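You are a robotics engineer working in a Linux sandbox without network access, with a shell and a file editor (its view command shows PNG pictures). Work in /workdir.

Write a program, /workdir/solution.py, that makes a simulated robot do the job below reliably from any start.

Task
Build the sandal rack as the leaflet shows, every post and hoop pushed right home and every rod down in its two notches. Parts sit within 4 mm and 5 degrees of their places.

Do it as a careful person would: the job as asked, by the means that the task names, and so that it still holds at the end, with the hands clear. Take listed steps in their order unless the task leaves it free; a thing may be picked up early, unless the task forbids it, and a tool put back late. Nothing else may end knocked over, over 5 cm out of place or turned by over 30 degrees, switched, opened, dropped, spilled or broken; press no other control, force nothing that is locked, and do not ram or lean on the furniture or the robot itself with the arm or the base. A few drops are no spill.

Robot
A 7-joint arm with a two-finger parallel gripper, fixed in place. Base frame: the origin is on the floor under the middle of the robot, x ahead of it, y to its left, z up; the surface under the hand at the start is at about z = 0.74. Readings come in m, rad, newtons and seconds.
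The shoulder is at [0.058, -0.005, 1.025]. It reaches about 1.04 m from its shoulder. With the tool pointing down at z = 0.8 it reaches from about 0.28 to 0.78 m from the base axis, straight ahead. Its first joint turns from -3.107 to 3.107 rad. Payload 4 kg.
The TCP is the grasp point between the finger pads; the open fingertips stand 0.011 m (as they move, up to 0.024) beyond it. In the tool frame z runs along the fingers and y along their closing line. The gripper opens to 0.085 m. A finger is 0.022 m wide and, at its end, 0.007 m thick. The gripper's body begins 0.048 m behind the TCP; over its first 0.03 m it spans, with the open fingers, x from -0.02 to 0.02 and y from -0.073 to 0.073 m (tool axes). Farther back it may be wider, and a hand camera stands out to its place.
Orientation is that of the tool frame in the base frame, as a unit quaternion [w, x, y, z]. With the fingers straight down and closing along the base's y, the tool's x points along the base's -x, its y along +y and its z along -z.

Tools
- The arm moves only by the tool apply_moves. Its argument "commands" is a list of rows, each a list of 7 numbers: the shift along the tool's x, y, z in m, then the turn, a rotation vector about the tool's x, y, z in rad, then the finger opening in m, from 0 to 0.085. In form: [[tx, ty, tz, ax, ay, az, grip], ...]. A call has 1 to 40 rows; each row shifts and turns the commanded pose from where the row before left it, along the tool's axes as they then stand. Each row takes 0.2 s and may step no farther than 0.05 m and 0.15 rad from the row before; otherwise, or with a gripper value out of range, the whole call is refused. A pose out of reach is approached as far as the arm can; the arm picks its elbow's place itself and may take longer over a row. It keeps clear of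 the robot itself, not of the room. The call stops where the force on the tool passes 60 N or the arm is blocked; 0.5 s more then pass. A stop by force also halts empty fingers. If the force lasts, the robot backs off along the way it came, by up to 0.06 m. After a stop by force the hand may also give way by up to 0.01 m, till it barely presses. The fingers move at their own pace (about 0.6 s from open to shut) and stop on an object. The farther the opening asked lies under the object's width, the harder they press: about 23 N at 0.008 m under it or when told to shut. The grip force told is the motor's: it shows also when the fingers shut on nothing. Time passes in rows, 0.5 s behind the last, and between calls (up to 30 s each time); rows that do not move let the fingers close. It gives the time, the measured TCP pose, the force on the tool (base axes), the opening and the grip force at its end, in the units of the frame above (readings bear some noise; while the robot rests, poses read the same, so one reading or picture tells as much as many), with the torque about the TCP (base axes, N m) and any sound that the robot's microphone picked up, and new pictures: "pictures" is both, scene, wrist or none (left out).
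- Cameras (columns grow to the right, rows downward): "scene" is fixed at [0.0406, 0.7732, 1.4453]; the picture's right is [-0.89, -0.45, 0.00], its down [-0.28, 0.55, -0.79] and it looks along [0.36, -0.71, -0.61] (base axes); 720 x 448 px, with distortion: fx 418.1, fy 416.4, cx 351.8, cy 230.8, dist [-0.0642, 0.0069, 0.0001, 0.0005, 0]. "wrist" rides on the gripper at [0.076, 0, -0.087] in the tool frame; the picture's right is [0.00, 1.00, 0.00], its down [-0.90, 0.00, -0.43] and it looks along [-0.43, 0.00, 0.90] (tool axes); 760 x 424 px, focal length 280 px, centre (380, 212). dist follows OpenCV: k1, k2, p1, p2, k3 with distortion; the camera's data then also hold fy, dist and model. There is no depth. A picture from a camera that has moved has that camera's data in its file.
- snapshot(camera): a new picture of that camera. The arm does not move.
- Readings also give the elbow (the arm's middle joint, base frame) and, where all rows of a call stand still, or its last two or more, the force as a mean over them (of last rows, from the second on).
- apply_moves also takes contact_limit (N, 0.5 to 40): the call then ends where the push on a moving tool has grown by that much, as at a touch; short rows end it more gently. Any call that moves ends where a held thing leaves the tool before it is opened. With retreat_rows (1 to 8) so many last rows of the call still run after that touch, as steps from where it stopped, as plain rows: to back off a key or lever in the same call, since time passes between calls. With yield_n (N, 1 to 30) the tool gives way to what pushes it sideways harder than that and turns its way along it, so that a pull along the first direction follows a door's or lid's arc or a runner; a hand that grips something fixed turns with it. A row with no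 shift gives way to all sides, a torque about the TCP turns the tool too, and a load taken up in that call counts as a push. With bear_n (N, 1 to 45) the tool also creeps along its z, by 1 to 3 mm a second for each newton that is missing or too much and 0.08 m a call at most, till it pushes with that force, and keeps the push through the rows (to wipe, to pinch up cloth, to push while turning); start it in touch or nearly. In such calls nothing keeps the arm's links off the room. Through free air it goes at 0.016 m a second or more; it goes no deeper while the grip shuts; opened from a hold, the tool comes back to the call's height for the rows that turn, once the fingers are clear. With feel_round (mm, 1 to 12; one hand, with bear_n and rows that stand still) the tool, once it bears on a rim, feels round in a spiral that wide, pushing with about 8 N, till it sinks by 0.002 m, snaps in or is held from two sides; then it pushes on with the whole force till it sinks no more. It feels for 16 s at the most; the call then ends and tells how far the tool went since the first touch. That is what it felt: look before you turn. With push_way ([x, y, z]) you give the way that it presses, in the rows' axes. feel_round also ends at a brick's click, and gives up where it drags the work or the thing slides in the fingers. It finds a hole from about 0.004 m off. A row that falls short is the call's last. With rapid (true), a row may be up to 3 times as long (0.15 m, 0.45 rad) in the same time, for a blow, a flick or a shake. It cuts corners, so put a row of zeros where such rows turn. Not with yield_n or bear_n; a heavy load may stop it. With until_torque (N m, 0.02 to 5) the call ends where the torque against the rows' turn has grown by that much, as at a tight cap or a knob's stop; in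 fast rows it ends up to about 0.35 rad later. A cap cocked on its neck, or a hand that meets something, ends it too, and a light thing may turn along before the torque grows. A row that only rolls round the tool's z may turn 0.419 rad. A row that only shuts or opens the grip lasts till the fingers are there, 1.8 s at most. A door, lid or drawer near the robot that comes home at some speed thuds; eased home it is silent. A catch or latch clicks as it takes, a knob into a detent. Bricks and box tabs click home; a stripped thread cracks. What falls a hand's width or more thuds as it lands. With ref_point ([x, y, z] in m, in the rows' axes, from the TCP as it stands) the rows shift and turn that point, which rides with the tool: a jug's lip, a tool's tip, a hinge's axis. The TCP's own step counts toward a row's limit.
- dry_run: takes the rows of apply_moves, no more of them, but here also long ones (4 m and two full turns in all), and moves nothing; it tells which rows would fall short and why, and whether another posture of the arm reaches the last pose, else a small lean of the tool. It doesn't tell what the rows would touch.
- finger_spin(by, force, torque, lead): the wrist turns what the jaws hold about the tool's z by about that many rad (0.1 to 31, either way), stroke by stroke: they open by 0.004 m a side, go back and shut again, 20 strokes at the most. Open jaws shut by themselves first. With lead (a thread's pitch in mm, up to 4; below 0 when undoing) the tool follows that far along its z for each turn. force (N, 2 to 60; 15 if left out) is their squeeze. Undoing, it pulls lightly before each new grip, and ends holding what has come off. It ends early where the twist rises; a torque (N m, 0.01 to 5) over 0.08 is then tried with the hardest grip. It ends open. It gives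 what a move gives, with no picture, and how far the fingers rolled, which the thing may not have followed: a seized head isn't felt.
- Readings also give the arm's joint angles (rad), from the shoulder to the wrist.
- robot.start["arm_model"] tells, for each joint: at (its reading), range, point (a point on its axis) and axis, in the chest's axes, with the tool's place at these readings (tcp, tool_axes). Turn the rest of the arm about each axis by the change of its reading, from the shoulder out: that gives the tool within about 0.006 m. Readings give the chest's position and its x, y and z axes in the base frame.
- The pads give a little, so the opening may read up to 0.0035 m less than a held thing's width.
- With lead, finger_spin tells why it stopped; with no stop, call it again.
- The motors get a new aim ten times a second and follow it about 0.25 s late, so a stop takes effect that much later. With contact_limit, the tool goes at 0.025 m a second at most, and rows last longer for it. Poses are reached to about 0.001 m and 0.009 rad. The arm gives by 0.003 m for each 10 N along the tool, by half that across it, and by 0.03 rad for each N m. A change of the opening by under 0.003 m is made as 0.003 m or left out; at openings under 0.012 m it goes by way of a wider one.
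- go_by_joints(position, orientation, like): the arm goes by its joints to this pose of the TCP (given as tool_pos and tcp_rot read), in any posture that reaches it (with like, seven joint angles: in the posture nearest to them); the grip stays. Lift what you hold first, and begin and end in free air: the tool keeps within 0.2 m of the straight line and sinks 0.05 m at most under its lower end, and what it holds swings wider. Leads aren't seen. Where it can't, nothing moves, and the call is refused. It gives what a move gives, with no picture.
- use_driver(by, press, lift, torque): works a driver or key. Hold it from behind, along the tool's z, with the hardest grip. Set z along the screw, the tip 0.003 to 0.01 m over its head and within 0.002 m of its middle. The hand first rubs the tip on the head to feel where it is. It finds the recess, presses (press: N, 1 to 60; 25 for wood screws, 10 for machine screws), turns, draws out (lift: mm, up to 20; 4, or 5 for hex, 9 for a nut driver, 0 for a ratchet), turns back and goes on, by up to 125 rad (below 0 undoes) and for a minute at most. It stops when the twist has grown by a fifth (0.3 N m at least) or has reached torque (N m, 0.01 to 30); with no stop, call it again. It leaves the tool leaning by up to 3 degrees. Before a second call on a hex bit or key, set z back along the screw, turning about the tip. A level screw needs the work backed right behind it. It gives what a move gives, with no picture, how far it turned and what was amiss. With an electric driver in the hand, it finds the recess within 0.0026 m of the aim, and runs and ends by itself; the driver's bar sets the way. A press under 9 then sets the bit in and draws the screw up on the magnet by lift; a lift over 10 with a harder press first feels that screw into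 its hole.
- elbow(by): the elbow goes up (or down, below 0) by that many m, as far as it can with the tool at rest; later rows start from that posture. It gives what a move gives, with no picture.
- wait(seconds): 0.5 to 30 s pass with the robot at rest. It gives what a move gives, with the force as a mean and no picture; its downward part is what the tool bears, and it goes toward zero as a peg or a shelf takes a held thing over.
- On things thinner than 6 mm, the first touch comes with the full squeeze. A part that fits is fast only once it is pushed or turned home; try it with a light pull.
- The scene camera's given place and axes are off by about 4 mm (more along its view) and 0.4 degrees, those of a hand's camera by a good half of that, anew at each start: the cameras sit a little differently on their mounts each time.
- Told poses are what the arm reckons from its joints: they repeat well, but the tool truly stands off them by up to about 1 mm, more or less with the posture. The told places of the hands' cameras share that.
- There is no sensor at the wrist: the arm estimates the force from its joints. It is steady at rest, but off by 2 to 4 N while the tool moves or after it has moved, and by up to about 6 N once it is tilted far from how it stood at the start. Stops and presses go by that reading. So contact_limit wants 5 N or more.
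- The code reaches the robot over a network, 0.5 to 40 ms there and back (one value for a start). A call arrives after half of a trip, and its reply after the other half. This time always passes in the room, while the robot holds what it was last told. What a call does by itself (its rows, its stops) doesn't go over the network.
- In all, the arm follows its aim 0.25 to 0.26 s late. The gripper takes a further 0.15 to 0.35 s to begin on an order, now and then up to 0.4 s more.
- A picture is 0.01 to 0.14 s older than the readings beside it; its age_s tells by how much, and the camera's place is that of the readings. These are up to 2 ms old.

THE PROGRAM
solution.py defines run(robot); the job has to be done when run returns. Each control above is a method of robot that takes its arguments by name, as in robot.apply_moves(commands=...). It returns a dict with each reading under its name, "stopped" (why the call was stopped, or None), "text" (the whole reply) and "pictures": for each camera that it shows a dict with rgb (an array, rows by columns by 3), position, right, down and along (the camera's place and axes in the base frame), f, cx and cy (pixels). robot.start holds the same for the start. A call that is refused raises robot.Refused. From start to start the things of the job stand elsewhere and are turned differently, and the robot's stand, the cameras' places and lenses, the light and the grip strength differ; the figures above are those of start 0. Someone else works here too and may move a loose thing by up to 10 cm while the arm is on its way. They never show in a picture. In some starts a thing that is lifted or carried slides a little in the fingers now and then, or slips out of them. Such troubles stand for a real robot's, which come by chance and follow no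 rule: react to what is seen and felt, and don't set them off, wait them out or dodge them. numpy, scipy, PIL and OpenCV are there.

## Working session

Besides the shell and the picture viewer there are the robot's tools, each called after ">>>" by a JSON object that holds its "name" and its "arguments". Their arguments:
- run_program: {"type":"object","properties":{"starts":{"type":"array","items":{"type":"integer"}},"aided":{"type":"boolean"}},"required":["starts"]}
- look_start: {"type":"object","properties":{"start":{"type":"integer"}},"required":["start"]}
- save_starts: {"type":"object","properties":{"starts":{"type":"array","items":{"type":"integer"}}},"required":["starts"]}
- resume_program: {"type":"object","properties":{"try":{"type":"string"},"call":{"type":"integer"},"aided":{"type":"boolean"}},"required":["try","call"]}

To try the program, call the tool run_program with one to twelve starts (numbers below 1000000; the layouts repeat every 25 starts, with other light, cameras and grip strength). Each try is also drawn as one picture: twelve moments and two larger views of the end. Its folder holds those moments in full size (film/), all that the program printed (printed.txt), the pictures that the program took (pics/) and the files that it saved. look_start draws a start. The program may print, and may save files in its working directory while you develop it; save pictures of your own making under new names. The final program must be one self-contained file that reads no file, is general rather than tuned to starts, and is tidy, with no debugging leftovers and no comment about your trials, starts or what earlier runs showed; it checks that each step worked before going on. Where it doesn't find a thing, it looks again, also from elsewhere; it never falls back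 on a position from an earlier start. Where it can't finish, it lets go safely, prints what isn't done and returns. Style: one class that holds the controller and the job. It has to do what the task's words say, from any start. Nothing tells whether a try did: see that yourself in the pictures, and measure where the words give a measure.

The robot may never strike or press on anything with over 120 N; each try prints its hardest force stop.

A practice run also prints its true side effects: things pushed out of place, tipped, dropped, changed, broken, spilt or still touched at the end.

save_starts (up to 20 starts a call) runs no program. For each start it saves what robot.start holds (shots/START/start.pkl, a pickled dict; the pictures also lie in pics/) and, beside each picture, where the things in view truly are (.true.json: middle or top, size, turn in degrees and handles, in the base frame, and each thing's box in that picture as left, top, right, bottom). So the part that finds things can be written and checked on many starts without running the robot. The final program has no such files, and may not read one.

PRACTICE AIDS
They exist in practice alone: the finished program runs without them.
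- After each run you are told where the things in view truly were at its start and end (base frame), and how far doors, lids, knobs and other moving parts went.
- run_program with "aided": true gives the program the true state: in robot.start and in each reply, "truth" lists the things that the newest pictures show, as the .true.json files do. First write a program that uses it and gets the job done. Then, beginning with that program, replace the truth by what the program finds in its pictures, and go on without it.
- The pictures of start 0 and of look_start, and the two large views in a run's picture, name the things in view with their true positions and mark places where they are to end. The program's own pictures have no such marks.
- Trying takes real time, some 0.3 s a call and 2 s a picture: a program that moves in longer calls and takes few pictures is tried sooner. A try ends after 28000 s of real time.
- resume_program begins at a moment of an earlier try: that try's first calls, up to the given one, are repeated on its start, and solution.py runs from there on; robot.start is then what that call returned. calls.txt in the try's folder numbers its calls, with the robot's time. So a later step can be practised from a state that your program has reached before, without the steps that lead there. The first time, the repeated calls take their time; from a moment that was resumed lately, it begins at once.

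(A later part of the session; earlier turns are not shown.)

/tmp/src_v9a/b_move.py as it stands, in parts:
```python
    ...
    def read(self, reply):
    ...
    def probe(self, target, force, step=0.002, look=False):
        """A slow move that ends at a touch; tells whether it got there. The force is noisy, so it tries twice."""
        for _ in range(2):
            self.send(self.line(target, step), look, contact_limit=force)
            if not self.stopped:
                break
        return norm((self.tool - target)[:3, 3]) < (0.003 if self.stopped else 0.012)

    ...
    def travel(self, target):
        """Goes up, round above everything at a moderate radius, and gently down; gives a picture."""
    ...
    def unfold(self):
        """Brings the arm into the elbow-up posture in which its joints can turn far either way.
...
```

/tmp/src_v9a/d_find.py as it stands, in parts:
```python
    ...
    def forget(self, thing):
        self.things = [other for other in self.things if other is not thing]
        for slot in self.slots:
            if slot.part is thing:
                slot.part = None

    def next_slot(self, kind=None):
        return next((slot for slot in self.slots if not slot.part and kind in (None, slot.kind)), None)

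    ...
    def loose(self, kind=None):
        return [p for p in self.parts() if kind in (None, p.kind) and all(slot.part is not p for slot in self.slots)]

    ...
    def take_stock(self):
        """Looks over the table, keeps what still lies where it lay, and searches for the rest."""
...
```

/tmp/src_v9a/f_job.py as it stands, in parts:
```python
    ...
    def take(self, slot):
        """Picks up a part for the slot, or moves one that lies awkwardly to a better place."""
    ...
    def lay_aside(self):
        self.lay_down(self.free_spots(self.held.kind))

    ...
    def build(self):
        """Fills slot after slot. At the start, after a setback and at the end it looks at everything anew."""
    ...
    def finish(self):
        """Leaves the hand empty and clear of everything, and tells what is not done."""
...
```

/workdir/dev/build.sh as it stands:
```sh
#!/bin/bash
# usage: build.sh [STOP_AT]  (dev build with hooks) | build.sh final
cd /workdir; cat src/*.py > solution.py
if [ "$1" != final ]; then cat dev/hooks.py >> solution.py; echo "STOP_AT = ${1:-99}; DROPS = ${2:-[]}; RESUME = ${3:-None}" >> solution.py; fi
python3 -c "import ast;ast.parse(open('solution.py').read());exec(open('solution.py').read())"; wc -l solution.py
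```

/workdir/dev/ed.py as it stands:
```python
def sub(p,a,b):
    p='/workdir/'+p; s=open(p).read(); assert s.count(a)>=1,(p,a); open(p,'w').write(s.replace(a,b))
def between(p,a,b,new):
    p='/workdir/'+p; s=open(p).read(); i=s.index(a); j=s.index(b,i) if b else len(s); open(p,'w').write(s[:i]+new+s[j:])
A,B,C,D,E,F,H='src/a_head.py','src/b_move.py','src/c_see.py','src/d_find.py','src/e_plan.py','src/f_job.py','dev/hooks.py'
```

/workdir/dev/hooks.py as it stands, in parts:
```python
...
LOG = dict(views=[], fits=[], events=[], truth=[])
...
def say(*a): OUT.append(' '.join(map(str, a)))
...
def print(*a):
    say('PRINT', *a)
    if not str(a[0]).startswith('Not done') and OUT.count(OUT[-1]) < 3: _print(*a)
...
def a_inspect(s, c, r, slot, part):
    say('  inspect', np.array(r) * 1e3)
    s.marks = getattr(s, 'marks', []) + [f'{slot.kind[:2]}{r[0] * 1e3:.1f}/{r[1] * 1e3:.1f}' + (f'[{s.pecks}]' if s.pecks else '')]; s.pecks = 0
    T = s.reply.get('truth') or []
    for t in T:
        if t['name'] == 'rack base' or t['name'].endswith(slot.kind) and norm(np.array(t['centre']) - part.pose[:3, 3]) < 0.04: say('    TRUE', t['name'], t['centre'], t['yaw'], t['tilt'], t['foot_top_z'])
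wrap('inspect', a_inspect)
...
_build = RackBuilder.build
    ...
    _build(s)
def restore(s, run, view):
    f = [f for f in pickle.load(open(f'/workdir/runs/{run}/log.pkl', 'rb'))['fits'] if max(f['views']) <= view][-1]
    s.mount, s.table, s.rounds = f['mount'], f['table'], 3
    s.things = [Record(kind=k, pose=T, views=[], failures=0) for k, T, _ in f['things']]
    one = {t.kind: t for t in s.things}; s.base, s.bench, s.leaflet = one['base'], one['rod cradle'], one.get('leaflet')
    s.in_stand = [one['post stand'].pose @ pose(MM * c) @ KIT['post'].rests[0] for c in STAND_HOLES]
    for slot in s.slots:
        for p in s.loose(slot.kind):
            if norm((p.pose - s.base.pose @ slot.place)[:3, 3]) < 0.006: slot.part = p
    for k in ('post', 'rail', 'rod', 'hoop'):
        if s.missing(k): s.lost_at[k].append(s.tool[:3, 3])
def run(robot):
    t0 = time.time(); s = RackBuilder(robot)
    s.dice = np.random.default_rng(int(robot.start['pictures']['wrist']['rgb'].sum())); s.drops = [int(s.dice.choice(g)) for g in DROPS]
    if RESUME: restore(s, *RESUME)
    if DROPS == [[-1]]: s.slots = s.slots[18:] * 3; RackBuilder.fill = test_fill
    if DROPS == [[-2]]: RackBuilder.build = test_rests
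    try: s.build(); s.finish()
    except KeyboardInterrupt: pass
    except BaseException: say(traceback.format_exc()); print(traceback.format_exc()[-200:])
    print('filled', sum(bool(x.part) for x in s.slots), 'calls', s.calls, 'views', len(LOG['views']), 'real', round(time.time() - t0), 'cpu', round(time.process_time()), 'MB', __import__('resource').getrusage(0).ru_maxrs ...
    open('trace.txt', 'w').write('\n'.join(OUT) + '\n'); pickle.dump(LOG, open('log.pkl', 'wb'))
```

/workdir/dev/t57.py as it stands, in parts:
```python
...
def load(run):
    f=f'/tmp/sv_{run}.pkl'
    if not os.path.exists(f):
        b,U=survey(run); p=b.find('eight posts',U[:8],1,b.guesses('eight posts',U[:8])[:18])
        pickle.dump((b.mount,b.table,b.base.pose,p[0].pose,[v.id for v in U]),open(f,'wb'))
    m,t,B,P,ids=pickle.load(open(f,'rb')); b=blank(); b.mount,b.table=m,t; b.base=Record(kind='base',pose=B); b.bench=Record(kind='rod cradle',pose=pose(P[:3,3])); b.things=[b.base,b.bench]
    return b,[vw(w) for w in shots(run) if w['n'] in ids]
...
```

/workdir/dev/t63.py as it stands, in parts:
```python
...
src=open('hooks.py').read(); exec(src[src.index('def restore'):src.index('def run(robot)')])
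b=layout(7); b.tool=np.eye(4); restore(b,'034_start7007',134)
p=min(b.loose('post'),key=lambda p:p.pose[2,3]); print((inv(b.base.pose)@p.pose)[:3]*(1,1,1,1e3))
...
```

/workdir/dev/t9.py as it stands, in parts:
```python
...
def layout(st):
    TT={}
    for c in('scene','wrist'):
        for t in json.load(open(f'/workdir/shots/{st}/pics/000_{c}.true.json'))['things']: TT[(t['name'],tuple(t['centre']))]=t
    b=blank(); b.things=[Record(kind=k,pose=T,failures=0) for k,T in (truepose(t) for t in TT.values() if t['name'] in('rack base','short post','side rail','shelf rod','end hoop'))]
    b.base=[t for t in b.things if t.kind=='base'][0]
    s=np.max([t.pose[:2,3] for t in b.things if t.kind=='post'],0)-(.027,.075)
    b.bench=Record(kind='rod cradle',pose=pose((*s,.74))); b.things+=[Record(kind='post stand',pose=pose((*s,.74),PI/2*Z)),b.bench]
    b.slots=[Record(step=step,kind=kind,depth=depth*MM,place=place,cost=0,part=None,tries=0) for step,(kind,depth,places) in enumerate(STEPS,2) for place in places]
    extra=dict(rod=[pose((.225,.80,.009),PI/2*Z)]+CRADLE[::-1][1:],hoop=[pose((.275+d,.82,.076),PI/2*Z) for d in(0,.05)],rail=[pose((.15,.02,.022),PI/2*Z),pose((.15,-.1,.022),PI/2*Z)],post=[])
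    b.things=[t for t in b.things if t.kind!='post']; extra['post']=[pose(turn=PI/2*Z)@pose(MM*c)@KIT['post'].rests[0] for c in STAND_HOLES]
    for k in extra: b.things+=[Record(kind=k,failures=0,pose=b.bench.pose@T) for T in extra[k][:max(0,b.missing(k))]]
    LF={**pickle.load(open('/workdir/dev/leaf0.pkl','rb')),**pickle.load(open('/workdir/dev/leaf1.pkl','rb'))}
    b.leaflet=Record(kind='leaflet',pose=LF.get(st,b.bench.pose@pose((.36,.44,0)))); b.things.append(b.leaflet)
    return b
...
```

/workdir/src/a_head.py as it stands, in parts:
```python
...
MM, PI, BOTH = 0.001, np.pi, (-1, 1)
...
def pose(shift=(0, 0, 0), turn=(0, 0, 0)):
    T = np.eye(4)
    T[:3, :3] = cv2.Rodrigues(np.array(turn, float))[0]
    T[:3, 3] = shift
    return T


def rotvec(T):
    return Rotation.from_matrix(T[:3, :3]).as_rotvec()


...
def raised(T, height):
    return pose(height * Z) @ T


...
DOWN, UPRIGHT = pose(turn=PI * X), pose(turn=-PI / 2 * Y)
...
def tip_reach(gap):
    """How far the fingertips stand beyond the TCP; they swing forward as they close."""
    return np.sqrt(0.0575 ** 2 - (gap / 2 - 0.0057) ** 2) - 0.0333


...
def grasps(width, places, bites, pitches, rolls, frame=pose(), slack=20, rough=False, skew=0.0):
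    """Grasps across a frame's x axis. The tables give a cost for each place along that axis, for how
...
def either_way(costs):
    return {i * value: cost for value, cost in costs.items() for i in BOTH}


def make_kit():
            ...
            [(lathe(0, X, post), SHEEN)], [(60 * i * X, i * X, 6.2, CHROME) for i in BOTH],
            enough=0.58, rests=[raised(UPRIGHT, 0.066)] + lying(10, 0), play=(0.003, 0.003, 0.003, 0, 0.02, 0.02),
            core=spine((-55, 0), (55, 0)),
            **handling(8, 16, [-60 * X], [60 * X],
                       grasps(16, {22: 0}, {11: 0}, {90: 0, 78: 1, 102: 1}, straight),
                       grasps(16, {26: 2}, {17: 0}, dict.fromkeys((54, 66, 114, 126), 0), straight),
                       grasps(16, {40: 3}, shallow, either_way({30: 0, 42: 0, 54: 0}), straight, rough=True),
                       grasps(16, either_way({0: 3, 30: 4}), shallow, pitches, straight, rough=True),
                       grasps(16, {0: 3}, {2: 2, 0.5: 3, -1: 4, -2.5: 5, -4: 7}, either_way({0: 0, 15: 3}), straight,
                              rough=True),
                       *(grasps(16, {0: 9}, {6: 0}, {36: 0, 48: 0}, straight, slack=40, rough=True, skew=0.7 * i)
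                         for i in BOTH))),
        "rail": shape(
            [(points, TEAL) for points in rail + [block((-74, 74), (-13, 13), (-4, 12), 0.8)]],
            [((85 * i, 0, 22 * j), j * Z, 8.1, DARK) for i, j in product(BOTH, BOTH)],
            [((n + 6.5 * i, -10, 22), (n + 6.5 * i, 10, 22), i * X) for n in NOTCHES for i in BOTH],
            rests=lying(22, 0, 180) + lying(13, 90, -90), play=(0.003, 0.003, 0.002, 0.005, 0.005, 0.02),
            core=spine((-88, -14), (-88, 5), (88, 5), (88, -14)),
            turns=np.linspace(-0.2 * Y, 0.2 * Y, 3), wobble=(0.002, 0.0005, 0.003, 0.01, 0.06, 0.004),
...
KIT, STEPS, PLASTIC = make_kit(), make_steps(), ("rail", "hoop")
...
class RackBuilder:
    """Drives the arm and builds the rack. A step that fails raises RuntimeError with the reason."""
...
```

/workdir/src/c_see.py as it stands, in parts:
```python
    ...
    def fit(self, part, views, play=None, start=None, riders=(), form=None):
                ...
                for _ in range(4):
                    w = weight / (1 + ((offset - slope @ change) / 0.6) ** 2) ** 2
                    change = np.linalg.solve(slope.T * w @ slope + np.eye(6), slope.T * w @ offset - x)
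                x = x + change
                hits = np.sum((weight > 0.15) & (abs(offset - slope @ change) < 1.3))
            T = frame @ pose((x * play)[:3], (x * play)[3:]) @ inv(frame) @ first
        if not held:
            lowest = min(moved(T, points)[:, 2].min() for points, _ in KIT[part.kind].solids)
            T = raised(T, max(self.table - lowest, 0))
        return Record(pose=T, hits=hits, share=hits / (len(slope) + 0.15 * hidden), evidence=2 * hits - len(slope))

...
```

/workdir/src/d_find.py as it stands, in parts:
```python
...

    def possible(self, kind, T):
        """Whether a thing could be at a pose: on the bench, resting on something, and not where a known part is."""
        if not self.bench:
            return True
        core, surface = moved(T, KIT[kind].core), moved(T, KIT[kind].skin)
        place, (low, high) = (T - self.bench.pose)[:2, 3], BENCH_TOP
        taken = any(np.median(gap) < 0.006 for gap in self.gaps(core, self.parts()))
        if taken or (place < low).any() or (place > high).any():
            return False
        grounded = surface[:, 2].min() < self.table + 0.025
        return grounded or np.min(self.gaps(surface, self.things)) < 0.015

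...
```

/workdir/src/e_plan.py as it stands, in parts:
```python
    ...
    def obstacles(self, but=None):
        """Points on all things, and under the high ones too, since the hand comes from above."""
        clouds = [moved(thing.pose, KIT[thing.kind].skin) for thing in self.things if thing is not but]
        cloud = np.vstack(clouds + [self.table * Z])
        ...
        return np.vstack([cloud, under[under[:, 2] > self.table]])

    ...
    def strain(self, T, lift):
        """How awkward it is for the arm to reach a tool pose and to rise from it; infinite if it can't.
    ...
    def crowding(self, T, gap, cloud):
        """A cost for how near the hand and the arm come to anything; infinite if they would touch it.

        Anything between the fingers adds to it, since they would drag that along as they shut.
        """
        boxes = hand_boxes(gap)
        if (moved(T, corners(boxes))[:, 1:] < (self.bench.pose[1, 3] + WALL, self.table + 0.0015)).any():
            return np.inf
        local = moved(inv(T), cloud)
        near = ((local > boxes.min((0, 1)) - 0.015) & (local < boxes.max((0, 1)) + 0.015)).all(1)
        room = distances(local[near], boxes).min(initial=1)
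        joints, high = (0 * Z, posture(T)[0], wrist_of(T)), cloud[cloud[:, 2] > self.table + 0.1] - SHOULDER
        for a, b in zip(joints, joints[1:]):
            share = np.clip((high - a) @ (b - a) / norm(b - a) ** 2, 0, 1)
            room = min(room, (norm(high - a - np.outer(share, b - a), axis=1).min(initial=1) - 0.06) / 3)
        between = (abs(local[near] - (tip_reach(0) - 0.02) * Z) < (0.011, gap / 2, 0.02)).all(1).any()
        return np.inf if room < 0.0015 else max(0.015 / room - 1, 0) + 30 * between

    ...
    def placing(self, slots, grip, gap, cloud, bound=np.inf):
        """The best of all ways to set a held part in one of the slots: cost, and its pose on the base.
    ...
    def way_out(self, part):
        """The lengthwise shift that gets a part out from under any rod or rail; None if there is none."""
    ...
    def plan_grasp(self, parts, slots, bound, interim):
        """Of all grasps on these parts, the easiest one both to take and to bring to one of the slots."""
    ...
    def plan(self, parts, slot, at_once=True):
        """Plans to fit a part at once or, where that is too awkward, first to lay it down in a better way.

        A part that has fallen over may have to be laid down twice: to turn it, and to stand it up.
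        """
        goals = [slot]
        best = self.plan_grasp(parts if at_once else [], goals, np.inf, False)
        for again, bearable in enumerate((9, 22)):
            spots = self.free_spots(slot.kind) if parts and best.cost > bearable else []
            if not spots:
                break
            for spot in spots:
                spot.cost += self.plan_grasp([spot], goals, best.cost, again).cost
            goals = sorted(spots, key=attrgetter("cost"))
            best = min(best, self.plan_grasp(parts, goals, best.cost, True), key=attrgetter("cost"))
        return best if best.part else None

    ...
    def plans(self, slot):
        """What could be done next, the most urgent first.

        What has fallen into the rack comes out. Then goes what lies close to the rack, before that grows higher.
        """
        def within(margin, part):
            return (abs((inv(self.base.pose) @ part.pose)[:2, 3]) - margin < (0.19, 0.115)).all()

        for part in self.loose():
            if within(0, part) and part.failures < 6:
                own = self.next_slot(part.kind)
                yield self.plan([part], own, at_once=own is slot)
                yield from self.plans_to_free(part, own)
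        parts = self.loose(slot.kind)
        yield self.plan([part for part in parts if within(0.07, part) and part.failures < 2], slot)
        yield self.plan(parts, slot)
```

```bash
cd /workdir/dev; cat > t64.py <<'E'
from t9 import *
src=open('hooks.py').read(); exec(src[src.index('def restore'):src.index('def run(robot)')])
b=layout(7); b.tool=np.eye(4); restore(b,'034_start7007',134)
L=pickle.load(open('/workdir/runs/034_start7007/log.pkl','rb'))
p=min(b.loose('post'),key=lambda p:p.pose[2,3]); print((inv(b.base.pose)@p.pose)[:3]*(1,1,1,1e3)); print('base',b.base.pose[:3,3],rotvec(b.base.pose), b.table)
for v in (130,131,132,133,134):
    print([(t['name'],t['centre'],t['yaw'],t['tilt']) for t in L['views'][v]['truth'] if t['name']=='rack base' or t['name']=='short post' and t['centre'][2]<.78])
print([(s.kind,(s.place[:3,3]*1e3).round().tolist()) for s in b.slots if s.part])
for y,z in ((106,9.85),(102,13),(103,12)):
    loc=inv(b.base.pose)@p.pose; p.pose=b.base.pose@pose((loc[0,3],np.sign(loc[1,3])*y*MM,z*MM)); cloud=b.obstacles(but=p)
    out=[]
    for twin,g in product(KIT['post'].twins,KIT['post'].grasps):
        T=p.pose@twin@g.tool; s=b.strain(T,.14)
        if s<99:
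            c=b.crowding(T,g.opening,cloud)
            if c<99: out.append((round(g.cost+s+c,1),g.cost,round(c,1),round(np.degrees(np.arccos(-T[2,2])))))
    print(y,z,b.way_out(p) is not None,sorted(out)[:8])
E
OMP_NUM_THREADS=1 python3 t64.py
```

```text
[[  1.     0.03  -0.01  46.22]
 [ -0.03   1.     0.   106.01]
 [  0.01  -0.     1.     9.85]]
base [0.47 0.02 0.74] [0.   0.   0.01] 0.741621588256603
[('rack base', [0.474, 0.02, 0.755], 1.0, 0), ('short post', [0.519, 0.122, 0.753], -91.0, 90)]
[('rack base', [0.474, 0.02, 0.755], 1.0, 0), ('short post', [0.519, 0.122, 0.753], -91.0, 90)]
[('rack base', [0.474, 0.02, 0.755], 1.0, 0), ('short post', [0.519, 0.122, 0.753], -91.0, 90)]
[('rack base', [0.474, 0.02, 0.755], 1.0, 0), ('short post', [0.519, 0.122, 0.753], -91.0, 90)]
[('rack base', [0.474, 0.02, 0.755], 1.0, 0), ('short post', [0.519, 0.122, 0.753], -91.0, 90)]
[('post', [-160.0, -85.0, 65.0]), ('post', [-160.0, 85.0, 65.0]), ('post', [160.0, -85.0, 65.0]), ('post', [160.0, 85.0, 65.0]), ('rail', [-160.0, 0.0, 127.0]), ('rail', [160.0, 0.0, 127.0]), ('rod', [0.0, 0.0, 144.0]), ('rod', [0.0, 50.0, 144.0]), ('post', [-160.0, -85.0, 189.0])]
106 9.85 True [(np.float64(38.5), 7, np.float64(30.8), 23), (np.float64(39.0), 7, np.float64(30.8), 23), (np.float64(39.4), 8, np.float64(30.7), 23), (np.float64(39.8), 8, np.float64(30.7), 23), (np.float64(41.2), 10, np.float64(30.5), 23), (np.float64(41.5), 10, np.float64(30.8), 27), (np.float64(41.7), 10, np.float64(30.5), 23), (np.float64(42.1), 10, np.float64(30.7), 27)]
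102 13 True [(np.float64(15.2), 13, np.float64(1.5), 27), (np.float64(15.9), 13, np.float64(1.4), 27), (np.float64(15.9), 13, np.float64(1.5), 27), (np.float64(16.1), 13, np.float64(1.4), 27), (np.float64(39.1), 5, np.float64(33.4), 23), (np.float64(39.5), 6, np.float64(32.8), 23), (np.float64(39.6), 5, np.float64(33.4), 23), (np.float64(39.8), 7, np.float64(32.1), 23)]
103 12 True [(np.float64(14.8), 13, np.float64(1.1), 27), (np.float64(15.4), 13, np.float64(1.1), 27), (np.float64(38.7), 6, np.float64(32.0), 23), (np.float64(39.2), 6, np.float64(32.0), 23), (np.float64(39.4), 7, np.float64(31.7), 23), (np.float64(39.9), 7, np.float64(31.7), 23), (np.float64(40.0), 8, np.float64(31.3), 23), (np.float64(40.5), 8, np.float64(31.3), 23)]
```

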